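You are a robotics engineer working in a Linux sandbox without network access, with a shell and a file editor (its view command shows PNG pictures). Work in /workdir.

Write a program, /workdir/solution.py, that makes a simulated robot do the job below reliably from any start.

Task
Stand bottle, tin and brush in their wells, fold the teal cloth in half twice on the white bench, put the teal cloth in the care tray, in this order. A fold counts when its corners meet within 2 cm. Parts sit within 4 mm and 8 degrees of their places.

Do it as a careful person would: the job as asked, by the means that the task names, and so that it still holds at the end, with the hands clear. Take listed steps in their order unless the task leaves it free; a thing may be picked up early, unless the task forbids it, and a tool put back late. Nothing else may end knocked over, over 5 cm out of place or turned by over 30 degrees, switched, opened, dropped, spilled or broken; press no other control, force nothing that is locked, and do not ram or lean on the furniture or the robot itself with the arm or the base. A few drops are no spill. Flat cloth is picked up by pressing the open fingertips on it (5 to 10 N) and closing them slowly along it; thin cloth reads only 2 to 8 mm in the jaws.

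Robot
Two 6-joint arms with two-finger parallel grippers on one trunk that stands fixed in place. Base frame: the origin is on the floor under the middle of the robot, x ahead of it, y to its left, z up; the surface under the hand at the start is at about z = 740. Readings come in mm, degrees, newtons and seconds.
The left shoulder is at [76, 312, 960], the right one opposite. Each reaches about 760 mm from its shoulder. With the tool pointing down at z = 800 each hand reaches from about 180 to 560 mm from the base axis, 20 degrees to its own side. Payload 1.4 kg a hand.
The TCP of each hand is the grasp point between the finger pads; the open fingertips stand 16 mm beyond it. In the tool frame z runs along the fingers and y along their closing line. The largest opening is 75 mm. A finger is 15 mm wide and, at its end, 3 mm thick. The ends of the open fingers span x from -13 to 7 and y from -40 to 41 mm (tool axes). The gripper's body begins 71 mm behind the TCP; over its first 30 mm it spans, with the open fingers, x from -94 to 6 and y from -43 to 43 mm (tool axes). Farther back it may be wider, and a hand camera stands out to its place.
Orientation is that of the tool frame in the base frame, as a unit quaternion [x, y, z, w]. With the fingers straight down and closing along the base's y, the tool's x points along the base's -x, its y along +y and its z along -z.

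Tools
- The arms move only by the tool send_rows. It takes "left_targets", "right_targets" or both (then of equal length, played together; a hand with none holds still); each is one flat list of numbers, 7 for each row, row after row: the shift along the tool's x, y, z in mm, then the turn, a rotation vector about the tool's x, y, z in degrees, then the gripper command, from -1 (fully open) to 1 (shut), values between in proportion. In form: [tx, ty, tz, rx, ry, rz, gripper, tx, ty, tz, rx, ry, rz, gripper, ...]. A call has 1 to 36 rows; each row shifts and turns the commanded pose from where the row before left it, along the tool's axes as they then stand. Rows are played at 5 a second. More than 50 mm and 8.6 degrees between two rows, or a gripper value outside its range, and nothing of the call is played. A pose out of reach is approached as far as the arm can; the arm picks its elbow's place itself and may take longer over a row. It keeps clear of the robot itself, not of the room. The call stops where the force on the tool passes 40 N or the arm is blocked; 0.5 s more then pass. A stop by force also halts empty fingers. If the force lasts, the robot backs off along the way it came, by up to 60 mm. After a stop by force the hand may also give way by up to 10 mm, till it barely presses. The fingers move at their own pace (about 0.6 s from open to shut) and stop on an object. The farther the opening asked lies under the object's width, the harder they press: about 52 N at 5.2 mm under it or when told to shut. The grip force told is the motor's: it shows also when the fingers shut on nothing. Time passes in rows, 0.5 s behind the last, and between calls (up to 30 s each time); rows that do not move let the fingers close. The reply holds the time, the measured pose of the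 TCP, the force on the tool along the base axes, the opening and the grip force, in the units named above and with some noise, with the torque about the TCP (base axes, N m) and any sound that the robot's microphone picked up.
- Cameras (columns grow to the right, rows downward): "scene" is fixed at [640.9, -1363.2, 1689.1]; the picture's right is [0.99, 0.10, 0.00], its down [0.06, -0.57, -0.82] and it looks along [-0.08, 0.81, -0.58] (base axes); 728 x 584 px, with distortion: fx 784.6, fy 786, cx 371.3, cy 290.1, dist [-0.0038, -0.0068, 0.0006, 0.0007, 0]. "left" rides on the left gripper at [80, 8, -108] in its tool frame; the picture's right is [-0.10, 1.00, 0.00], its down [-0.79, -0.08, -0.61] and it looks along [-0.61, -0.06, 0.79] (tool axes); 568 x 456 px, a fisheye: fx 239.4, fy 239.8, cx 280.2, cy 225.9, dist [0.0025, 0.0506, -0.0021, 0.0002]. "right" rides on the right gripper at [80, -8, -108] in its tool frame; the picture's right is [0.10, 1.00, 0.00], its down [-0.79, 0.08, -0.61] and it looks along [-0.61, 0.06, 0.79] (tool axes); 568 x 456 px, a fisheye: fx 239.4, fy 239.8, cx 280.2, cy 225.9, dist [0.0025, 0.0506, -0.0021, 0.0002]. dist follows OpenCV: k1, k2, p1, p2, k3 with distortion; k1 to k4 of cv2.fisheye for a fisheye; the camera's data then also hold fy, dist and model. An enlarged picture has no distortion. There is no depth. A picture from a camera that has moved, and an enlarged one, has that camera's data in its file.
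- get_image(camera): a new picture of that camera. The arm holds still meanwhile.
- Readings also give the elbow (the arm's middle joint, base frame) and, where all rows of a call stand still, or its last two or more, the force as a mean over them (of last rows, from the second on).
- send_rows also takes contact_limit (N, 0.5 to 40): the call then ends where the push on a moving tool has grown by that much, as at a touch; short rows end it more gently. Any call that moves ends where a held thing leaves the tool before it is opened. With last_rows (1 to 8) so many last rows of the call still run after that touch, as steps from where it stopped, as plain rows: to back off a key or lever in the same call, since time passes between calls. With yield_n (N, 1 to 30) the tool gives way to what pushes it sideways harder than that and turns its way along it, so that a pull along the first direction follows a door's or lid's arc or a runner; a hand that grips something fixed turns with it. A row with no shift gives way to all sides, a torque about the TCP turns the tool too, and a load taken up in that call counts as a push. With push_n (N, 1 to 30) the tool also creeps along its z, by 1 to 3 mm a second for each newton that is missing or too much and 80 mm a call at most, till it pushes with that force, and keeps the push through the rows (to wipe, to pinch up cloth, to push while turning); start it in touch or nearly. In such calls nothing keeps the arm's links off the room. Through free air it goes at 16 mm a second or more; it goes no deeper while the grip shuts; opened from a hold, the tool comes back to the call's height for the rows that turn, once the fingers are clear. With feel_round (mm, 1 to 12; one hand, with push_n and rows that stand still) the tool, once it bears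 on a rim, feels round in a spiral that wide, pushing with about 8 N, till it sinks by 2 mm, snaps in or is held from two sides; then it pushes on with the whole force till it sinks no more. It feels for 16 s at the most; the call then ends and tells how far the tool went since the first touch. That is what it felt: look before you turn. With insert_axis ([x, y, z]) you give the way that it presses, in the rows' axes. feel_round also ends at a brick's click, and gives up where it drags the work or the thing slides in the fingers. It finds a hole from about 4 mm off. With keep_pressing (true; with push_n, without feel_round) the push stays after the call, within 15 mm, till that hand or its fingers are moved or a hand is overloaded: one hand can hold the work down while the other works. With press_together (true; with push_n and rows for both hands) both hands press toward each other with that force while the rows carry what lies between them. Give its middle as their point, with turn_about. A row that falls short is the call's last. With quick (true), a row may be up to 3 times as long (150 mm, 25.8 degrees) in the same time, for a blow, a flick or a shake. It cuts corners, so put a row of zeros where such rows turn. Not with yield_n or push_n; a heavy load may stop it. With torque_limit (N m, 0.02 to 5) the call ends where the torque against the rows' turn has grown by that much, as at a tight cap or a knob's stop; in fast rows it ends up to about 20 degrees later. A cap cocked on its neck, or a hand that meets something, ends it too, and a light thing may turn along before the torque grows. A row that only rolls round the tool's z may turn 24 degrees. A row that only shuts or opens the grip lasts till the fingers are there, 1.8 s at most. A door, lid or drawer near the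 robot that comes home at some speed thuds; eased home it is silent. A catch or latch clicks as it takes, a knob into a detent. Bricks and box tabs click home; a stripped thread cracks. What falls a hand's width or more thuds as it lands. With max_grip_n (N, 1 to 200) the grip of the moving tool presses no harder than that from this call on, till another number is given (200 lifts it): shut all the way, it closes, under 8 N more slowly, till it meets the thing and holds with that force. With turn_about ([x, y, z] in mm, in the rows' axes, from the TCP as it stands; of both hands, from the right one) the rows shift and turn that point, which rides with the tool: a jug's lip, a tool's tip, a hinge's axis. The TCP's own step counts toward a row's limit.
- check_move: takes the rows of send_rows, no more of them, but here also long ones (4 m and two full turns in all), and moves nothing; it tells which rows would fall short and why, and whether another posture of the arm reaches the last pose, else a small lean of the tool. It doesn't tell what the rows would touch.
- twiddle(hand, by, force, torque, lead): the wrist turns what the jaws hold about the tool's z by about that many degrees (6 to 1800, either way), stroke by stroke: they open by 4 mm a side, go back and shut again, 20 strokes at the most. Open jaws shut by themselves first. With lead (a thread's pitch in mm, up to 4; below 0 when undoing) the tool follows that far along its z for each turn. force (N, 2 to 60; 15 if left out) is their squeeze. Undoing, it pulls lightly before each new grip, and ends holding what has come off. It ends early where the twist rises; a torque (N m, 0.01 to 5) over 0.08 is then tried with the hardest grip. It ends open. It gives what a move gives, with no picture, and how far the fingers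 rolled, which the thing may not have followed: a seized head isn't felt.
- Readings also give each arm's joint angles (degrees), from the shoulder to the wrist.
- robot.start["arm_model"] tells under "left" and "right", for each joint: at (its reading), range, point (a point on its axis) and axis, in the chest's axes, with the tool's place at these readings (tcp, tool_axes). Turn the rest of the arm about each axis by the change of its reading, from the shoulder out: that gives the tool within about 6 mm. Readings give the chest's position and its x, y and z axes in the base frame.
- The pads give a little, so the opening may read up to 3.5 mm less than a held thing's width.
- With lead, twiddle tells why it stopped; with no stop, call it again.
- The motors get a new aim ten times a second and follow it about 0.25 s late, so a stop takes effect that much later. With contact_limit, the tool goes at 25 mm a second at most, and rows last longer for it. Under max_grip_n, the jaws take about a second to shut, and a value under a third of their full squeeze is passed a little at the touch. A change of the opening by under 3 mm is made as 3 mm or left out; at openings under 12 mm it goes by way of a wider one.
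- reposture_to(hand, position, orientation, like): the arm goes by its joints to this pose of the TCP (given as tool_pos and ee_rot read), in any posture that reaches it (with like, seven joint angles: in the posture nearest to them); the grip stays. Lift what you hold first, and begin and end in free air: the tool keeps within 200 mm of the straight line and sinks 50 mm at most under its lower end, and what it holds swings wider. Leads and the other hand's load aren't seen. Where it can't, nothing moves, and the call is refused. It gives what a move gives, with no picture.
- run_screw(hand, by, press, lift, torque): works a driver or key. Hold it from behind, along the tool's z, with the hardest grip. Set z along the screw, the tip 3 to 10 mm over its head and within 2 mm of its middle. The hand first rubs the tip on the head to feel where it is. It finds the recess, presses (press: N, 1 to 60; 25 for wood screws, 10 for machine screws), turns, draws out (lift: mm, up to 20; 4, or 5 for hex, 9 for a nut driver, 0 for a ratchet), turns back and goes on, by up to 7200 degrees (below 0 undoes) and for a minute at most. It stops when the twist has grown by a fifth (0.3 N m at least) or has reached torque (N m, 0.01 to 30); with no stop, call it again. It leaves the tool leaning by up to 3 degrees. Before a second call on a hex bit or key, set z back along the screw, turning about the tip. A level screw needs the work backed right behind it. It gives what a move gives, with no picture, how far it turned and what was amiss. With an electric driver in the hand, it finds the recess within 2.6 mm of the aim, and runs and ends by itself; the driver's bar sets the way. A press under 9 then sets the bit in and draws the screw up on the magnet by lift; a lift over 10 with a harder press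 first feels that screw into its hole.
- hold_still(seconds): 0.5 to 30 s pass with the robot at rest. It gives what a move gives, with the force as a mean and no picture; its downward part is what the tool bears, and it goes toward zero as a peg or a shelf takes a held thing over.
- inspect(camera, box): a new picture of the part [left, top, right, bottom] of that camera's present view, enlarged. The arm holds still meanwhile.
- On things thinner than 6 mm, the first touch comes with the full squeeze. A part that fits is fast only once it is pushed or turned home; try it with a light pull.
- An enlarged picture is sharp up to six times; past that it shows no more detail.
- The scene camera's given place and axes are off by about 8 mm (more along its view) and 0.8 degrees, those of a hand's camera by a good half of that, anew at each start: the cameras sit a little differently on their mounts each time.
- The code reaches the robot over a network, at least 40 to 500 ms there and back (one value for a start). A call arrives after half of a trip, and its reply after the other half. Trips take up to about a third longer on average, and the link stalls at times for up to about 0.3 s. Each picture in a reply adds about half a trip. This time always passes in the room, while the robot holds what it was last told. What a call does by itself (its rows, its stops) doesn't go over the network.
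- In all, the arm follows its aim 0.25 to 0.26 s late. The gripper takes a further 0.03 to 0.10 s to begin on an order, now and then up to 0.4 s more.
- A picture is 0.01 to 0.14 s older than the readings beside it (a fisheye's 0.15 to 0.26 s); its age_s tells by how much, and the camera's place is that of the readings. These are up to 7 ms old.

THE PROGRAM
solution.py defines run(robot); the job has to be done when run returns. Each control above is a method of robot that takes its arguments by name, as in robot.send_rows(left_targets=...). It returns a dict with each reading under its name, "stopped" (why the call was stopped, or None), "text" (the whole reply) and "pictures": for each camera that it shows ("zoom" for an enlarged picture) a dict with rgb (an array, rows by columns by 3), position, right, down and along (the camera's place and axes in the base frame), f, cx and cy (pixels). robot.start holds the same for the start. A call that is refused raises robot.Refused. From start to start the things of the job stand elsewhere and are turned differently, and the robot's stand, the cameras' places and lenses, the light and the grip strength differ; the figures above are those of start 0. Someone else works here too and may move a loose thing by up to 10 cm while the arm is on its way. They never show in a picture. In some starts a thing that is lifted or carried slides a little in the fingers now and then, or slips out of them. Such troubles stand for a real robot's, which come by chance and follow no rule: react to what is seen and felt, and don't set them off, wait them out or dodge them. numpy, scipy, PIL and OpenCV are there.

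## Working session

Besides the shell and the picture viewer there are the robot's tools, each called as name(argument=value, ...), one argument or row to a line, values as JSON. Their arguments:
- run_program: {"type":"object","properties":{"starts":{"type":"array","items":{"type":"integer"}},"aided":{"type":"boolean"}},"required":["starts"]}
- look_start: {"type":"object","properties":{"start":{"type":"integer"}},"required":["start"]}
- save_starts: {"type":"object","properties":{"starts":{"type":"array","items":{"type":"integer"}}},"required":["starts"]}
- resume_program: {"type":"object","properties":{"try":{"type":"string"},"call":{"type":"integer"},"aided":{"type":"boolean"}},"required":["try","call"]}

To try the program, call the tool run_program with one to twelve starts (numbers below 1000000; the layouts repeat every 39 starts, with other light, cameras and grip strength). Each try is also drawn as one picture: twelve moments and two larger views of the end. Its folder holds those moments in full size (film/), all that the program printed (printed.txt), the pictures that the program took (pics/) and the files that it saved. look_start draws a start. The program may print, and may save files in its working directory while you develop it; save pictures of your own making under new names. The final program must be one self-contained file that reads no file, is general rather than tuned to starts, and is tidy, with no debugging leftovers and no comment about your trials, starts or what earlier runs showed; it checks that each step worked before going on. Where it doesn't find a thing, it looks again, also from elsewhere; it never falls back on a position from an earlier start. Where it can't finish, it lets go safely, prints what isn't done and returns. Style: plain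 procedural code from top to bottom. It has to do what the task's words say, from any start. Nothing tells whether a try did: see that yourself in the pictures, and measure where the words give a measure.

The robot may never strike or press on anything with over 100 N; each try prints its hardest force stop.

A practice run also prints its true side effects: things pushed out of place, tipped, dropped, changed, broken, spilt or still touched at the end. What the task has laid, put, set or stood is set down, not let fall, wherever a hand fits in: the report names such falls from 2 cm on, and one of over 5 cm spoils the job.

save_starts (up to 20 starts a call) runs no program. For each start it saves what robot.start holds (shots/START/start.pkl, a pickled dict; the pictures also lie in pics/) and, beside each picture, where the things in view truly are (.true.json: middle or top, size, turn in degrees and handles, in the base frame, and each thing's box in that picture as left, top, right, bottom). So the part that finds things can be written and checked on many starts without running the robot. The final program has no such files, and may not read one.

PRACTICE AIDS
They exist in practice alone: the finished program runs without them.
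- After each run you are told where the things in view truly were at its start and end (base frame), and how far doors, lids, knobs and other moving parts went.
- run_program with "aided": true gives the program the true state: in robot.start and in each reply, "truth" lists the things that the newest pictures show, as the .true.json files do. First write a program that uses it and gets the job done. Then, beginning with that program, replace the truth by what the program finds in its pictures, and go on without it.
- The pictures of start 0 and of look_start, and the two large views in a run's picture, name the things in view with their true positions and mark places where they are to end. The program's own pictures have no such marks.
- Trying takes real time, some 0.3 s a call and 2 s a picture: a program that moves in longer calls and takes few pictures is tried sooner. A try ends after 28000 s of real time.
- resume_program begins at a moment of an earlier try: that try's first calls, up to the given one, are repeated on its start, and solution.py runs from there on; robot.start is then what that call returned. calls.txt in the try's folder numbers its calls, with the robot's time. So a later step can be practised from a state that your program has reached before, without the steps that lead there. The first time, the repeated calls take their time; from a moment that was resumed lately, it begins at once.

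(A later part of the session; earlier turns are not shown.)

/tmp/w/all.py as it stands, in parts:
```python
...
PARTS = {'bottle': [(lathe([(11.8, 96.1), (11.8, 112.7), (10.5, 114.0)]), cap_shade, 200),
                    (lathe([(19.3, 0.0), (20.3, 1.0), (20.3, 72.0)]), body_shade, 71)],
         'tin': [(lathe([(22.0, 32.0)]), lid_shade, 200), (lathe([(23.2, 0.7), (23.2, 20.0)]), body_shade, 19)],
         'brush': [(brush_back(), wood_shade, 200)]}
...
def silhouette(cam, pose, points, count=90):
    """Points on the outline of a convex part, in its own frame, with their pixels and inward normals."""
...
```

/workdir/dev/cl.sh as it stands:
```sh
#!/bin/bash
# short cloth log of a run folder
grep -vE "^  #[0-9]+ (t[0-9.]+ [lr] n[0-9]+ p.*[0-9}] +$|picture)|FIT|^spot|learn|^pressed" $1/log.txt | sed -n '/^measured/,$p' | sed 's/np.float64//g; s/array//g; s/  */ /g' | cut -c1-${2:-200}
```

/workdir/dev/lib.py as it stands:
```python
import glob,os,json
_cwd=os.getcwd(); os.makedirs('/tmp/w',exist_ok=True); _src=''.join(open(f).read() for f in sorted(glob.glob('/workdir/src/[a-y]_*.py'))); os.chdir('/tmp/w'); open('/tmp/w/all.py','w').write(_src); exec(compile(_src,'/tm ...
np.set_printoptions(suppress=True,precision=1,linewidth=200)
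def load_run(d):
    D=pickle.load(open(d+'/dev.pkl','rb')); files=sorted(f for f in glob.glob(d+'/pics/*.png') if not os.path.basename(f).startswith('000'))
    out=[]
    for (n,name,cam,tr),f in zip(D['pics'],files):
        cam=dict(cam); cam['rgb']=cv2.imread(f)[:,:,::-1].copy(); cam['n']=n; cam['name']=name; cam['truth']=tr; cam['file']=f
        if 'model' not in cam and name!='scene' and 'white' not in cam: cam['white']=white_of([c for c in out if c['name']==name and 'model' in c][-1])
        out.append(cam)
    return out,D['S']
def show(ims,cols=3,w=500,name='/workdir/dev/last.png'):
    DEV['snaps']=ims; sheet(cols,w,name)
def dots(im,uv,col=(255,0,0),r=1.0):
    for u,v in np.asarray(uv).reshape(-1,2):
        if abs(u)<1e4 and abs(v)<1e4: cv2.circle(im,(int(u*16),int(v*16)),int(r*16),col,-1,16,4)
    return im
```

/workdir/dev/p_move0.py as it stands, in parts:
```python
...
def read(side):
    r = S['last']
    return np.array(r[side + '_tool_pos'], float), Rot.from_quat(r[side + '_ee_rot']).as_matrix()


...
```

run_program(
  starts=[1,26,7,24,32,38,11,12,14,15,17,19],
  aided=true,
)

```text
start 1: the program ran to its end; ended at 390 s after 337 calls; force stops 0; side effects: none; picture: runs/038_start1/film.png
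truly, at the start (base frame, mm): polish bottle middle [296.0, 257.0, 797.0], turned -176.0 degrees; wax tin middle [392.0, 289.0, 756.0], turned 0.0 degrees; upholstery brush middle [310.0, 366.0, 758.0], turned -129.0 degrees; teal cloth middle [371.0, -19.0, 741.0], its own corners [[184.0, 148.0, 741.0], [207.0, -195.0, 741.0], [549.0, -179.0, 741.0], [526.0, 164.0, 741.0]], 100% lying open; white bench top [495.0, -15.0, 740.0], turned -90.0 degrees; care tray top [311.0, -325.0, 744.0], turned -90.0 degrees; care tray middle [345.0, -325.0, 752.0], turned -90.0 degrees
truly, at the end (base frame, mm): polish bottle middle [455.0, -244.0, 801.0], turned 114.0 degrees; wax tin middle [454.0, -302.0, 760.0], turned -11.0 degrees; upholstery brush middle [454.0, -385.0, 762.0], turned 90.0 degrees; teal cloth middle [300.0, -335.0, 750.0], its own corners [[379.0, -252.0, 746.0], [381.0, -250.0, 748.0], [382.0, -255.0, 752.0], [371.0, -251.0, 745.0]], 27% lying open; white bench top [495.0, -15.0, 740.0], turned -90.0 degrees; care tray top [311.0, -325.0, 744.0], turned -90.0 degrees; care tray middle [345.0, -325.0, 752.0], turned -90.0 degrees
The job is done.

start 26: the program ran to its end; ended at 417 s after 342 calls; force stops 0; side effects: none; picture: runs/038_start26/film.png
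truly, at the start (base frame, mm): polish bottle middle [686.0, 290.0, 797.0], turned -56.0 degrees; wax tin middle [449.0, 472.0, 756.0], turned -9.0 degrees; upholstery brush middle [568.0, 287.0, 758.0], turned -114.0 degrees; teal cloth middle [582.0, 48.0, 741.0], its own corners [[391.0, 210.0, 741.0], [422.0, -132.0, 741.0], [763.0, -108.0, 741.0], [732.0, 234.0, 741.0]], 100% lying open; white bench top [695.0, 35.0, 740.0], turned -90.0 degrees; care tray top [511.0, -275.0, 744.0], turned -90.0 degrees; care tray middle [545.0, -275.0, 752.0], turned -90.0 degrees
truly, at the end (base frame, mm): polish bottle middle [653.0, -195.0, 801.0], turned -116.0 degrees; wax tin middle [654.0, -253.0, 760.0], turned -61.0 degrees; upholstery brush middle [654.0, -332.0, 762.0], turned -90.0 degrees; teal cloth middle [498.0, -277.0, 751.0], its own corners [[590.0, -207.0, 750.0], [565.0, -201.0, 754.0], [583.0, -205.0, 756.0], [587.0, -199.0, 745.0]], 26% lying open; white bench top [695.0, 35.0, 740.0], turned -90.0 degrees; care tray top [510.0, -276.0, 744.0], turned -90.0 degrees; care tray middle [544.0, -276.0, 752.0], turned -90.0 degrees
The job is done.

start 7: the program ran to its end; ended at 455 s after 372 calls; force stops 0; side effects: none; picture: runs/038_start7/film.png
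truly, at the start (base frame, mm): polish bottle middle [505.0, 324.0, 797.0], turned -9.0 degrees; wax tin middle [633.0, 413.0, 756.0], turned -57.0 degrees; upholstery brush middle [387.0, 293.0, 758.0], turned -1.0 degrees; teal cloth middle [507.0, 35.0, 741.0], its own corners [[310.0, 190.0, 741.0], [355.0, -151.0, 741.0], [694.0, -114.0, 741.0], [650.0, 227.0, 741.0]], 100% lying open; white bench top [645.0, 35.0, 740.0], turned -90.0 degrees; care tray top [461.0, -275.0, 744.0], turned -90.0 degrees; care tray middle [495.0, -275.0, 752.0], turned -90.0 degrees
truly, at the end (base frame, mm): polish bottle middle [606.0, -194.0, 801.0], turned -79.0 degrees; wax tin middle [606.0, -251.0, 760.0], turned -89.0 degrees; upholstery brush middle [606.0, -336.0, 762.0], turned 89.0 degrees; teal cloth middle [405.0, 171.0, 747.0], its own corners [[484.0, 247.0, 741.0], [483.0, 261.0, 741.0], [479.0, 259.0, 752.0], [475.0, 249.0, 741.0]], 27% lying open; white bench top [645.0, 35.0, 740.0], turned -90.0 degrees; care tray top [461.0, -275.0, 744.0], turned -90.0 degrees; care tray middle [495.0, -275.0, 752.0], turned -90.0 degrees
Not done: put it in the tray

start 24: the program ran to its end; ended at 548 s after 361 calls; force stops 0; side effects: none; picture: runs/038_start24/film.png
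truly, at the start (base frame, mm): polish bottle middle [373.0, 366.0, 797.0], turned 113.0 degrees; wax tin middle [374.0, 463.0, 756.0], turned 133.0 degrees; upholstery brush middle [501.0, 413.0, 758.0], turned -51.0 degrees; teal cloth middle [525.0, 142.0, 741.0], its own corners [[353.0, 324.0, 741.0], [347.0, -20.0, 741.0], [688.0, -32.0, 741.0], [695.0, 311.0, 741.0]], 100% lying open; white bench top [645.0, 135.0, 740.0], turned -90.0 degrees; care tray top [461.0, -175.0, 744.0], turned -90.0 degrees; care tray middle [495.0, -175.0, 752.0], turned -90.0 degrees
truly, at the end (base frame, mm): polish bottle middle [604.0, -93.0, 801.0], turned 48.0 degrees; wax tin middle [605.0, -152.0, 760.0], turned 86.0 degrees; upholstery brush middle [604.0, -233.0, 762.0], turned -92.0 degrees; teal cloth middle [450.0, -170.0, 749.0], its own corners [[535.0, -90.0, 747.0], [533.0, -89.0, 748.0], [535.0, -99.0, 759.0], [529.0, -90.0, 745.0]], 26% lying open; white bench top [645.0, 135.0, 740.0], turned -90.0 degrees; care tray top [461.0, -175.0, 744.0], turned -90.0 degrees; care tray middle [495.0, -175.0, 752.0], turned -90.0 degrees
Not done: put it in the tray

start 32: the program ran to its end; ended at 509 s after 441 calls; force stops 0; side effects: none; picture: runs/038_start32/film.png
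truly, at the start (base frame, mm): polish bottle middle [495.0, 374.0, 797.0], turned 24.0 degrees; wax tin middle [687.0, 378.0, 756.0], turned -178.0 degrees; upholstery brush middle [445.0, 485.0, 758.0], turned -170.0 degrees; teal cloth middle [541.0, 135.0, 741.0], its own corners [[365.0, 313.0, 741.0], [367.0, -31.0, 741.0], [708.0, -36.0, 741.0], [707.0, 308.0, 741.0]], 100% lying open; white bench top [645.0, 135.0, 740.0], turned -90.0 degrees; care tray top [461.0, -175.0, 744.0], turned -90.0 degrees; care tray middle [495.0, -175.0, 752.0], turned -90.0 degrees
truly, at the end (base frame, mm): polish bottle middle [604.0, -94.0, 801.0], turned -47.0 degrees; wax tin middle [606.0, -151.0, 760.0], turned 159.0 degrees; upholstery brush middle [605.0, -233.0, 762.0], turned 89.0 degrees; teal cloth middle [391.0, 174.0, 745.0], its own corners [[475.0, 334.0, 756.0], [418.0, 20.0, 753.0], [422.0, 19.0, 741.0], [474.0, 333.0, 741.0]], 44% lying open; white bench top [645.0, 135.0, 740.0], turned -90.0 degrees; care tray top [461.0, -175.0, 744.0], turned -90.0 degrees; care tray middle [495.0, -175.0, 752.0], turned -90.0 degrees
Not done: fold it in half again; put it in the tray

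start 38: the program ran to its end; ended at 454 s after 342 calls; force stops 0; side effects: none; picture: runs/038_start38/film.png
truly, at the start (base frame, mm): polish bottle middle [377.0, 232.0, 797.0], turned -61.0 degrees; wax tin middle [712.0, 150.0, 756.0], turned 19.0 degrees; upholstery brush middle [538.0, 304.0, 758.0], turned -164.0 degrees; teal cloth middle [458.0, 11.0, 741.0], its own corners [[269.0, 175.0, 741.0], [297.0, -167.0, 741.0], [637.0, -147.0, 741.0], [610.0, 195.0, 741.0]], 100% lying open; white bench top [595.0, -15.0, 740.0], turned -90.0 degrees; care tray top [411.0, -325.0, 744.0], turned -90.0 degrees; care tray middle [445.0, -325.0, 752.0], turned -90.0 degrees
truly, at the end (base frame, mm): polish bottle middle [555.0, -244.0, 801.0], turned -122.0 degrees; wax tin middle [557.0, -302.0, 760.0], turned 17.0 degrees; upholstery brush middle [555.0, -385.0, 762.0], turned -89.0 degrees; teal cloth middle [406.0, -336.0, 750.0], its own corners [[492.0, -260.0, 746.0], [490.0, -257.0, 747.0], [492.0, -262.0, 755.0], [484.0, -259.0, 745.0]], 27% lying open; white bench top [595.0, -15.0, 740.0], turned -90.0 degrees; care tray top [411.0, -325.0, 744.0], turned -90.0 degrees; care tray middle [445.0, -325.0, 752.0], turned -90.0 degrees
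The job is done.

start 11: the program ran to its end; ended at 455 s after 344 calls; force stops 0; side effects: none; picture: runs/038_start11/film.png
truly, at the start (base frame, mm): polish bottle middle [714.0, 231.0, 797.0], turned 45.0 degrees; wax tin middle [586.0, 246.0, 756.0], turned 82.0 degrees; upholstery brush middle [379.0, 310.0, 758.0], turned -104.0 degrees; teal cloth middle [559.0, 2.0, 741.0], its own corners [[351.0, 141.0, 741.0], [422.0, -195.0, 741.0], [757.0, -132.0, 741.0], [687.0, 204.0, 741.0]], 100% lying open; white bench top [645.0, -15.0, 740.0], turned -90.0 degrees; care tray top [461.0, -325.0, 744.0], turned -90.0 degrees; care tray middle [495.0, -325.0, 752.0], turned -90.0 degrees
truly, at the end (base frame, mm): polish bottle middle [604.0, -243.0, 801.0], turned -11.0 degrees; wax tin middle [605.0, -302.0, 760.0], turned 70.0 degrees; upholstery brush middle [604.0, -385.0, 762.0], turned 90.0 degrees; teal cloth middle [451.0, -334.0, 750.0], its own corners [[536.0, -256.0, 746.0], [530.0, -251.0, 746.0], [532.0, -254.0, 753.0], [527.0, -254.0, 745.0]], 26% lying open; white bench top [645.0, -15.0, 740.0], turned -90.0 degrees; care tray top [461.0, -325.0, 744.0], turned -90.0 degrees; care tray middle [495.0, -325.0, 752.0], turned -90.0 degrees
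The job is done.

start 12: the program ran to its end; ended at 257 s after 211 calls; force stops 0; side effects: none; picture: runs/038_start12/film.png
truly, at the start (base frame, mm): polish bottle middle [594.0, 247.0, 797.0], turned 59.0 degrees; wax tin middle [290.0, 280.0, 756.0], turned -3.0 degrees; upholstery brush middle [503.0, 270.0, 758.0], turned -4.0 degrees; teal cloth middle [472.0, -47.0, 741.0], its own corners [[282.0, 116.0, 741.0], [311.0, -226.0, 741.0], [652.0, -204.0, 741.0], [623.0, 138.0, 741.0]], 100% lying open; white bench top [545.0, -65.0, 740.0], turned -90.0 degrees; care tray top [361.0, -375.0, 744.0], turned -90.0 degrees; care tray middle [395.0, -375.0, 752.0], turned -90.0 degrees
truly, at the end (base frame, mm): polish bottle middle [594.0, 247.0, 797.0], turned 59.0 degrees; wax tin middle [290.0, 280.0, 756.0], turned -3.0 degrees; upholstery brush middle [503.0, 270.0, 758.0], turned -4.0 degrees; teal cloth middle [472.0, -47.0, 741.0], its own corners [[282.0, 116.0, 741.0], [311.0, -226.0, 741.0], [652.0, -204.0, 741.0], [623.0, 138.0, 741.0]], 100% lying open; white bench top [545.0, -65.0, 740.0], turned -90.0 degrees; care tray top [361.0, -375.0, 744.0], turned -90.0 degrees; care tray middle [395.0, -375.0, 752.0], turned -90.0 degrees
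Not done: stand the bottle in its well; stand the tin in its well; stand the brush in its well; fold the cloth in half; fold it in half again; put it in the tray

start 14: the program ran to its end; ended at 455 s after 312 calls; force stops 0; side effects: none; picture: runs/038_start14/film.png
truly, at the start (base frame, mm): polish bottle middle [334.0, 268.0, 797.0], turned 72.0 degrees; wax tin middle [545.0, 179.0, 756.0], turned -86.0 degrees; upholstery brush middle [483.0, 282.0, 758.0], turned -94.0 degrees; teal cloth middle [472.0, -52.0, 741.0], its own corners [[301.0, 130.0, 741.0], [293.0, -213.0, 741.0], [635.0, -227.0, 741.0], [642.0, 116.0, 741.0]], 100% lying open; white bench top [545.0, -65.0, 740.0], turned -90.0 degrees; care tray top [361.0, -375.0, 744.0], turned -90.0 degrees; care tray middle [395.0, -375.0, 752.0], turned -90.0 degrees
truly, at the end (base frame, mm): polish bottle middle [504.0, -294.0, 801.0], turned 4.0 degrees; wax tin middle [506.0, -353.0, 760.0], turned -95.0 degrees; upholstery brush middle [505.0, -435.0, 762.0], turned -91.0 degrees; teal cloth middle [355.0, -376.0, 750.0], its own corners [[445.0, -302.0, 746.0], [443.0, -301.0, 748.0], [443.0, -306.0, 758.0], [437.0, -301.0, 745.0]], 26% lying open; white bench top [545.0, -65.0, 740.0], turned -90.0 degrees; care tray top [361.0, -375.0, 744.0], turned -90.0 degrees; care tray middle [395.0, -375.0, 752.0], turned -90.0 degrees
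The job is done.

start 15: the program ran to its end; ended at 566 s after 352 calls; force stops 0; side effects: none; picture: runs/038_start15/film.png
truly, at the start (base frame, mm): polish bottle middle [416.0, 365.0, 797.0], turned 44.0 degrees; wax tin middle [424.0, 284.0, 756.0], turned 13.0 degrees; upholstery brush middle [314.0, 306.0, 758.0], turned -136.0 degrees; teal cloth middle [483.0, -12.0, 741.0], its own corners [[295.0, 153.0, 741.0], [321.0, -189.0, 741.0], [662.0, -171.0, 741.0], [636.0, 172.0, 741.0]], 100% lying open; white bench top [545.0, -15.0, 740.0], turned -90.0 degrees; care tray top [361.0, -325.0, 744.0], turned -90.0 degrees; care tray middle [395.0, -325.0, 752.0], turned -90.0 degrees
truly, at the end (base frame, mm): polish bottle middle [505.0, -244.0, 801.0], turned -37.0 degrees; wax tin middle [506.0, -303.0, 760.0], turned -5.0 degrees; upholstery brush middle [505.0, -385.0, 762.0], turned 89.0 degrees; teal cloth middle [348.0, -323.0, 751.0], its own corners [[431.0, -247.0, 746.0], [425.0, -233.0, 745.0], [428.0, -242.0, 754.0], [419.0, -244.0, 745.0]], 28% lying open; white bench top [545.0, -15.0, 740.0], turned -90.0 degrees; care tray top [361.0, -325.0, 744.0], turned -90.0 degrees; care tray middle [395.0, -325.0, 752.0], turned -90.0 degrees
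The job is done.

start 17: the program ran to its end; ended at 235 s after 197 calls; force stops 0; side effects: none; picture: runs/038_start17/film.png
truly, at the start (base frame, mm): polish bottle middle [397.0, 492.0, 797.0], turned 105.0 degrees; wax tin middle [593.0, 334.0, 756.0], turned -3.0 degrees; upholstery brush middle [284.0, 359.0, 758.0], turned -53.0 degrees; teal cloth middle [443.0, 112.0, 741.0], its own corners [[262.0, 285.0, 741.0], [274.0, -59.0, 741.0], [615.0, -54.0, 741.0], [604.0, 290.0, 741.0]], 100% lying open; white bench top [545.0, 85.0, 740.0], turned -90.0 degrees; care tray top [361.0, -225.0, 744.0], turned -90.0 degrees; care tray middle [395.0, -225.0, 752.0], turned -90.0 degrees
truly, at the end (base frame, mm): polish bottle middle [506.0, -144.0, 801.0], turned 12.0 degrees; wax tin middle [371.0, -63.0, 764.0], turned 1.0 degrees; upholstery brush middle [284.0, 359.0, 758.0], turned -53.0 degrees; teal cloth middle [443.0, 112.0, 741.0], its own corners [[262.0, 285.0, 741.0], [274.0, -59.0, 741.0], [615.0, -54.0, 741.0], [604.0, 290.0, 741.0]], 100% lying open; white bench top [545.0, 85.0, 740.0], turned -90.0 degrees; care tray top [361.0, -225.0, 744.0], turned -90.0 degrees; care tray middle [395.0, -225.0, 752.0], turned -90.0 degrees
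Not done: stand the tin in its well; stand the brush in its well; fold the cloth in half; fold it in half again; put it in the tray

start 19: the program ran to its end; ended at 398 s after 335 calls; force stops 0; side effects: none; picture: runs/038_start19/film.png
truly, at the start (base frame, mm): polish bottle middle [704.0, 311.0, 797.0], turned -9.0 degrees; wax tin middle [540.0, 374.0, 756.0], turned 129.0 degrees; upholstery brush middle [285.0, 386.0, 758.0], turned 18.0 degrees; teal cloth middle [411.0, 102.0, 741.0], its own corners [[225.0, 269.0, 741.0], [246.0, -73.0, 741.0], [588.0, -59.0, 741.0], [567.0, 284.0, 741.0]], 100% lying open; white bench top [545.0, 85.0, 740.0], turned -90.0 degrees; care tray top [361.0, -225.0, 744.0], turned -90.0 degrees; care tray middle [395.0, -225.0, 752.0], turned -90.0 degrees
truly, at the end (base frame, mm): polish bottle middle [506.0, -143.0, 801.0], turned -76.0 degrees; wax tin middle [505.0, -203.0, 760.0], turned 106.0 degrees; upholstery brush middle [505.0, -283.0, 762.0], turned 90.0 degrees; teal cloth middle [355.0, -225.0, 750.0], its own corners [[439.0, -147.0, 746.0], [437.0, -144.0, 747.0], [439.0, -151.0, 756.0], [433.0, -145.0, 745.0]], 26% lying open; white bench top [545.0, 85.0, 740.0], turned -90.0 degrees; care tray top [361.0, -225.0, 744.0], turned -90.0 degrees; care tray middle [395.0, -225.0, 752.0], turned -90.0 degrees
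The job is done.
```

```bash
cd /workdir && python3 dev/a23.py 038 | tr -d '\n' | sed 's/start/\nstart/g' | cut -c1-330
```

```text
start1 P(3.5,10.4,2.5),(2.5,25.9,2.0) F1 c0-c3[1,-4,14] c1-c2[-8,6,14] P(5.5,33.2,4.6) F2 [[9,-1],[10,10],[10,3]] max 14 p 0 0 P(3.2,53.9,3.2) END [[8,-1],[10,1],[11,-4]] max 14 INTRAY [-101.5  -98.7] [76.9 95.8] -4
start7 P(2.9,10.7,2.1),(2.9,12.4,2.1) F1 c0-c3[2,-4,15] c1-c2[-7,5,14] P(4.5,59.8,4.7) F2 [[9,-2],[8,12],[4,10]] max 17 p 5 - END [[9,-2],[8,12],[4,10]] max 17 INTRAY [-147.7  357.7] [ 31.7 553.6] 2 END [[9,-2],[8,12],[4,10]] max 17 INTRAY [-147.7  357.7] [ 31.6 553.7] 2 F2 [[9,-2],[8,12],[4,10]] max 17 p 5 - END [[9,-2],[8,12],
start11 P(2.9,10.6,2.1),(2.9,7.0,2.0) F1 c0-c3[-3,-4,17] c1-c2[-10,4,17] P(6.1,25.5,4.8) F2 [[7,-3],[-5,14],[-2,8]] max 21 p 10  P(5.4,37.3,4.6) END [[9,-2],[3,3],[5,0]] max 9 INTRAY [-98.8 -99.8] [78.1 96.6] -5
start12
start14 P(3.2,6.7,2.2),(2.8,13.5,2.0) F1 c0-c3[3,-3,14] c1-c2[-6,4,15] P(4.8,51.7,4.6) F2 [[8,-2],[4,8],[6,2]] max 16 p 10  P(3.5,52.1,3.4) END [[8,-1],[6,0],[6,-5]] max 15 INTRAY [-96.5 -96.8] [85.1 95.8] -8
start15 P(2.5,11.7,1.8),(2.8,13.9,2.0) F1 c0-c3[4,-4,14] c1-c2[-7,2,14] P(4.3,58.6,4.4) F2 [[11,-3],[1,16],[5,5]] max 21 p 0 0 P(3.4,25.6,2.7) END [[12,-3],[6,11],[9,2]] max 15 INTRAY [-100.9  -84.8] [ 71.6 107.2] 0
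start17 ! in row 10 (right hand): the held thing left the tool; the c
start19 P(2.7,12.0,1.9),(3.0,9.7,2.1) F1 c0-c3[-1,-6,16] c1-c2[-10,4,16] P(4.5,59.7,4.7) F2 [[7,-4],[2,6],[5,-1]] max 15 p 0 0 P(4.2,20.2,3.2) END [[6,-2],[4,1],[6,-6]] max 14 INTRAY [-92.2 -93.3] [79.9 98.5] -6
start24 P(2.8,11.0,2.0),(2.6,11.8,1.9) F1 c0-c3[-1,-3,14] c1-c2[-6,7,14] P(5.0,50.3,4.8) F2 [[6,0],[3,12],[6,0]] max 20 p 0 0 !right hand out of reach, approached as far as the arm can: row 19 (row 19: the P(3.4,50.3,3.2) END [[6,0],[4,1],[6,-9]] max 18 INTRAY [-98.2 -90.8] [ 75.7 120.9] -2 END [[6,0],[4,1],[6,-9]] max 18 INTRAY
start26 P(2.7,7.6,1.9),(2.5,8.7,1.8) F1 c0-c3[0,-10,12] c1-c2[-19,8,6] P(4.7,57.3,4.8) F2 [[4,-10],[-25,1],[-8,-1]] max 31 p 10  P(3.4,57.6,3.5) END [[3,-8],[-22,-3],[-4,-7]] max 26 INTRAY [-101.8  -81.2] [ 80.7 107.5] -1
start32 P(2.3,29.2,1.9),(2.3,26.0,1.8) F1 c0-c3[2,0,14] c1-c2[-2,12,16] P(3.5,6.2,2.4) P(3.5,10.8,2.5) P(3.5,12.1,2.5) F1 c0-c3[2,0,13] c1-c2[4,4,11] P(3.9,16.3,2.9) P(4.1,15.6,3.0) P(3.7,12.6,2.7) F1 c0-c3[1,1,14] c1-c2[4,1,10] P(3.7,19.2,2.8) P(3.7,14.4,2.7) P(3.5,15.6,2.6) F1 c0-c3[1,1,15] c1-c2[-4,1,12]
start38 P(3.0,9.0,2.1),(2.7,14.1,2.0) F1 c0-c3[0,-4,16] c1-c2[-10,4,16] P(4.6,54.9,4.6) F2 [[8,-3],[2,8],[5,1]] max 15 p 5 - P(4.2,16.3,3.1) END [[8,-1],[6,2],[8,-3]] max 13 INTRAY [ -94.5 -103.6] [82.4 95.1] -8
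```

```bash
cd /workdir && echo "== 7"; dev/cl.sh runs/038_start7 150 | grep -A6 "^STOW" | head -8; echo "== 12"; grep -vE "^  #[0-9]+ (t[0-9.]+ [lr] n[0-9]+ p.*[0-9}] +$|picture)" runs/038_start12/log.txt | sed 's/  */ /g' | cut -c1-170 | tail -n +1 | grep -v learn | head -24; echo "== 17"; grep -A200 "held thing left" runs/038_start17/log.txt | sed 's/  */ /g' | cut -c1-170 | grep -v picture | head -50
```

```text
== 7
STOW pitch 5 -0.05 [393.3 95.3 741.5]
hover right 170 [ 9.7 23.7]
end
 TRUE [[480, 249, 741], [479, 263, 741], [475, 261, 752], [471, 251, 741]] top 774.0 open 0.27 d03 9 d12 12 d01 14 d23 15 d02 17 d13 14
INTRAY [-147.7 357.7] [ 31.7 553.6] 2
end
 TRUE [[480, 249, 741], [479, 263, 741], [475, 261, 752], [471, 251, 741]] top 774.0 open 0.27 d03 9 d12 12 d01 14 d23 15 d02 17 d13 14
--
== 12
survey 200 [ 0. 0. 14.3 -0.3 0. 0. 390.2 -370.3 0.2] [2. 0.1 1.4 0.5]
spot bottle scene False [592. 255. 740.] 0.8990008752060782
 FIT free bottle [0.93] foot [591.6 254.2 740.5] tilt [ 0.4 -0.7] true [594.0, 247.0, 797.0] tilt 0 err [-2. 6.5 0.5]
spot tin scene False [285. 289. 740.] 0.9974147720353587
 FIT free tin [0.99] foot [286.2 289. 740.8] tilt [ 0.5 -0.4] true [290.0, 280.0, 756.0] tilt 0 err [-3.7 8.9 0.8]
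spot brush scene False [499. 279. 740.] 0.9906545325420367
 FIT free brush [0.8] foot [501. 277.6 741.2] tilt [ 0.8 -0.7] true [503.0, 270.0, 758.0] tilt 0 err [-1.7 7.3 1.2]
spot bottle scene False [592. 255. 740.] 0.8980949043956382
 FIT free bottle [0.93] foot [591.6 254.2 740.5] tilt [ 0.4 -0.7] true [594.0, 247.0, 797.0] tilt 0 err [-2. 6.5 0.5]
PLAN bottle right 9.095328084878293 [591.6 254.2 740.5] [ 500. -288.4 744. ]
 FIT free bottle [0.65] foot [589.3 258.8 743.3] tilt [ 0.8 -0.1] true [594.0, 247.0, 797.0] tilt 0 err [-3.9 11.6 3.3]
 FIT free bottle [0.71] foot [586.2 256.6 743.9] tilt [ 0.3 -0.7] true [594.0, 247.0, 797.0] tilt 0 err [-7.5 9. 3.8]
 FIT free bottle [0.24] foot [590.4 263.7 741.8] tilt [-1.5 1. ] true [594.0, 247.0, 797.0] tilt 0 err [-5. 17.8 1.7]
PLAN bottle right 13.099314509776384 [586.2 256.6 743.9] [ 500. -288.4 744. ]
 FIT free bottle [0.78] foot [589.7 257.7 744.4] tilt [ 0.7 -0.2] true [594.0, 247.0, 797.0] tilt 0 err [-3.6 10.5 4.4]
 FIT free bottle [0.72] foot [588.5 253.8 743.7] tilt [ 0.5 -0.4] true [594.0, 247.0, 797.0] tilt 0 err [-5.1 6.3 3.7]
 FIT free bottle [0.77] foot [597.9 265.3 758.6] tilt [-1.1 -2.2] true [594.0, 247.0, 797.0] tilt 0 err [ 2.7 16. 18.6]
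PLAN bottle left 25.031525391709387 [597.9 265.3 758.6] [388.5 -7.2 741.5]
 FIT free bottle [0.0] foot [597.9 265.3 758.6] tilt [-1.1 -2.2] true [594.0, 247.0, 797.0] tilt 0 err [ 2.7 16. 18.6]
spot bottle left False [589.5 254.4 740. ] 0.9336446505915645
 FIT free bottle [0.87] foot [591.1 255. 740.2] tilt [-0.7 -0.3] true [594.0, 247.0, 797.0] tilt 0 err [-3.6 7.7 0.2]
PLAN bottle right 8.918168135454529 [591.1 255. 740.2] [ 500. -288.4 744. ]
 FIT free bottle [0.64] foot [589.6 258.5 742.9] tilt [0.9 0. ] true [594.0, 247.0, 797.0] tilt 0 err [-3.5 11.5 2.9]
 FIT free bottle [0.74] foot [586.5 257. 743.8] tilt [-0.2 -1.1] true [594.0, 247.0, 797.0] tilt 0 err [-7.7 8.8 3.8]
== 17
 #159 t196.4 r n21 p[ 384.2 -135.5 821.2] d[-130.6 71.3 -5. ] dR[ -0.8 -0.4 -16.7] F[-0.4 -0.5 0.1] w0.0 g38.9 stopped in row 10 (right hand): the held thing left the too
 #160 t197.9 r n1 p[ 383.9 -135.2 821.2] d[-0.3 0.3 0. ] dR[-0. -0. -0.] F[-0.2 1.1 -0.5] w75.0 g0.0 
 #161 t199.2 r n3 p[ 383.3 -135.5 912.1] d[-0.7 -0.2 -2.9] dR[0. 0.4 0.1] F[-0.1 0.4 -3.8] w75.0 g0.1 
 FIT free tin [0.0] foot [ 384.8 -134.1 740. ] tilt [0. 0.] true [371.0, -63.0, 764.0] tilt 87 err [ 13.8 -71.1 -8. ]
spot tin right False None 0.0
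 #165 t202.4 l n8 p[320.3 300.3 998.9] d[ 0.3 0.3 -1.1] dR[ 0.1 -0. 0.1] F[-2.7 0.1 -1.1] w62.2 g0.1 
 #165 t202.4 r n8 p[ 250.2 -298.7 997.2] d[ 0.2 1.3 -2.8] dR[0.2 0.3 0.4] F[ 1. 1.1 -0.6] w75.0 g0.0 
find_tray 0 [ 403.8 -230.5 -0.4] 77 178
 #167 t203.8 l n2 p[ 254.1 299.4 1002. ] d[ 4. -0.5 2. ] dR[ 0.1 -0.3 0.2] F[ 3.2 -0.3 3.1] w62.2 g0.0 
spot tin scene False None 0.0
 #169 t205.4 l n3 p[317.2 301.7 944.8] d[-2.9 1.6 -0.2] dR[-0.2 0.3 0.2] F[-6.2 -0.5 -2.9] w62.2 g0.0 
 #170 t206.3 l n1 p[317.9 301.2 944.9] d[-1.3 0.7 -0. ] dR[-0.1 -0.1 0.1] F[-1.9 -1.3 -0.6] w62.2 g0.1 
spot tin left False [376. -41.2 740. ] 0.8767636357554188
 FIT free tin [0.06] foot [380.1 -41.2 740. ] tilt [0.1 0. ] true [371.0, -63.0, 764.0] tilt 87 err [ 9.1 21.8 -8. ]
spot tin left False None 0.0
 #173 t208.7 l n5 p[455.7 370.4 945.6] d[1.7 0.9 0.5] dR[ 0.4 -0.7 -0.2] F[-9.5 -2. -4.1] w62.2 g0.0 
 #174 t209.6 l n1 p[455.8 370.2 945.8] d[1.3 0.5 0.5] dR[ 0.2 -0.5 -0.1] F[-3.5 -0.8 -0.4] w62.2 g0.0 
spot tin left False None 0.0
 #176 t212.0 l n7 p[422.3 130.7 942.3] d[-0.3 -0.2 -2.7] dR[ 0. 0.7 -0.3] F[ 0. 0.4 -2.9] w62.2 g0.1 
 #177 t212.8 l n1 p[422.3 130.8 942. ] d[-0.2 -0.1 -2.2] dR[ 0. 0.6 -0.2] F[ 1.7 -0.3 0.2] w62.2 g0.0 
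spot tin left False [376. -51. 740.] 0.577118607554194
 FIT free tin [0.07] foot [380.5 -46.7 740. ] tilt [-0. -0.1] true [371.0, -63.0, 764.0] tilt 87 err [ 9.5 16.3 -8. ]
spot tin left False None 0.0
 #180 t216.0 l n9 p[255.5 72.3 944.9] d[ 2.6 2.1 -0. ] dR[0. 0.4 0.4] F[ 5.2 -3.3 0.5] w62.2 g0.1 
 #181 t216.9 l n1 p[255.4 72.4 944.7] d[ 1.7 1.6 -0.2] dR[0.2 0.3 0.3] F[ 0.5 -1.2 0.5] w62.2 g0.1 
spot tin left False [379. -57. 740.] 0.6391866472838642
 FIT free tin [0.0] foot [379. -57. 740.] tilt [0. 0.] true [371.0, -63.0, 764.0] tilt 87 err [ 8. 6. -8.]
spot tin left False None 0.0
 #184 t220.1 l n9 p[252.6 298.6 999.4] d[ 2.5 -1.3 -0.7] dR[ 0.3 -0.6 0.4] F[ 2.1 -0.3 2.2] w62.2 g0.1 
 #185 t221.4 r n3 p[ 317.4 -300.8 945.8] d[-2.6 -0.8 0.8] dR[ 0. -0.1 0.1] F[-5.3 -0.1 -3.3] w75.0 g0.1 
 #186 t222.3 r n1 p[ 318.6 -300.6 945.7] d[-0.6 -0.3 0.4] dR[ 0.1 -0.1 -0.1] F[-1.8 1.2 -0.6] w75.0 g0.1 
spot tin right False None 0.0
 #188 t224.2 r n5 p[ 453.1 -369.7 948.3] d[-0.9 -0.2 3.3] dR[-0. -0.1 -0.2] F[-10.5 1.9 -3.7] w75.0 g0.0 
 #189 t225.1 r n1 p[ 453.7 -369.6 948.4] d[-0. -0.1 2.3] dR[-0. -0.3 -0.1] F[-2.7 1.2 -1.9] w75.0 g0.1 
spot tin right False None 0.0
 #191 t228.1 r n10 p[ 423.4 -130.5 944.3] d[ 0.9 0.4 -0.7] dR[ 0.1 0. -0.2] F[6.4 4.4 2.9] w75.0 g0.0 
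 #192 t229.0 r n1 p[ 423.2 -130.6 944. ] d[ 0.4 0.2 -0.8] dR[-0. 0.1 -0.2] F[2.8 2. 0.4] w75.0 g0.0 
spot tin right False None 0.0
 #194 t231.2 r n6 p[253.4 -69.8 943.5] d[ 0.6 0.4 -1.4] dR[-0.2 0.3 0.2] F[ 1.1 -0.3 -2.3] w75.0 g0.2 
 #195 t232.1 r n1 p[253.3 -70.1 943.5] d[ 0.3 -0. -1. ] dR[-0.1 0.2 0.1] F[1.4 1.4 0.4] w75.0 g0.0 
spot tin right False None 0.0
 #197 t235.0 r n9 p[ 251.9 -301.3 999. ] d[ 1.9 -1.3 -1.1] dR[-0.4 -0.7 -0.2] F[2.6 1. 1.3] w75.0 g0.0 
real time 362.7676193714142
```

```bash
cd /workdir && grep -B8 "held thing left" runs/038_start17/log.txt | sed 's/  */ /g' | cut -c1-250; python3 - <<'E'
exec(open('/workdir/dev/lib.py').read())
P,_=load_run('/workdir/runs/038_start12')
ims=[]
for c in P:
    if c.get('tag') and c['name']=='right' and len(ims)<4:
        im=c['rgb'].copy(); k,nm,pose=c['tag']
        for pts,_,_ in PARTS[nm]: dots(im,silhouette(c,pose,pts)[1])
        ims.append(im)
P,_=load_run('/workdir/runs/038_start17')
ims+=[c['rgb'] for c in P if c['name']=='scene' and 165<c['n']<168][:1]+[c['rgb'] for c in P if c['n'] in (179,)]
P,_=load_run('/workdir/runs/038_start7')
ims+=[[c['rgb'] for c in P if c['name']=='right' and 'model' in c][-1],[c['rgb'] for c in P if c['name']=='scene'][-1]]
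show(ims,4,420)
E
```

```text
 #152 t186.7 r n1 p[438.8 -1.4 778.3] d[-0.9 -1.7 -0.9] dR[-0.4 0.2 -0.2] F[-1.4 -0.9 0.1] w74.5 g0.0 
 #153 t187.5 r n1 p[439.2 -0.7 778.4] d[ 0.7 -0.7 0.4] dR[-0.1 -0.2 -0.2] F[0.2 0.4 0.8] w74.5 g0.1 
 #154 t189.3 r n1 p[439.5 -0.2 778.1] d[ 1. -0.2 0.1] dR[-0.1 -0.1 -0.1] F[-1.3 -1.6 -0.4] w46.4 g51.7 
 #155 t190.6 r n3 p[435.9 -3.6 790.8] d[-3.6 -3.4 -8.2] dR[-0.7 0.7 -0.1] F[ 1.2 1. -2. ] w46.4 g52.0 
 #156 t191.7 r n2 p[436.3 -3. 797.5] d[-3.2 -2.8 -9.7] dR[-0.8 0.8 -0.1] F[-1.9 -1.7 -1.3] w46.4 g52.2 
 #157 picture right zoom
 #158 picture right zoom
 FIT held tin [0.66, 0.66] foot [436.5 -1.9 760.5] tilt [1.1 0.8] change [-0.9 -0.7 0.9] [-0. -0. -0.1] true [428.0, 4.0, 776.0] tilt 1 err [ 8.8 -5.6 0.5]
 #159 t196.4 r n21 p[ 384.2 -135.5 821.2] d[-130.6 71.3 -5. ] dR[ -0.8 -0.4 -16.7] F[-0.4 -0.5 0.1] w0.0 g38.9 stopped in row 10 (right hand): the held thing left the tool; the commanded pose is now the measured one
```

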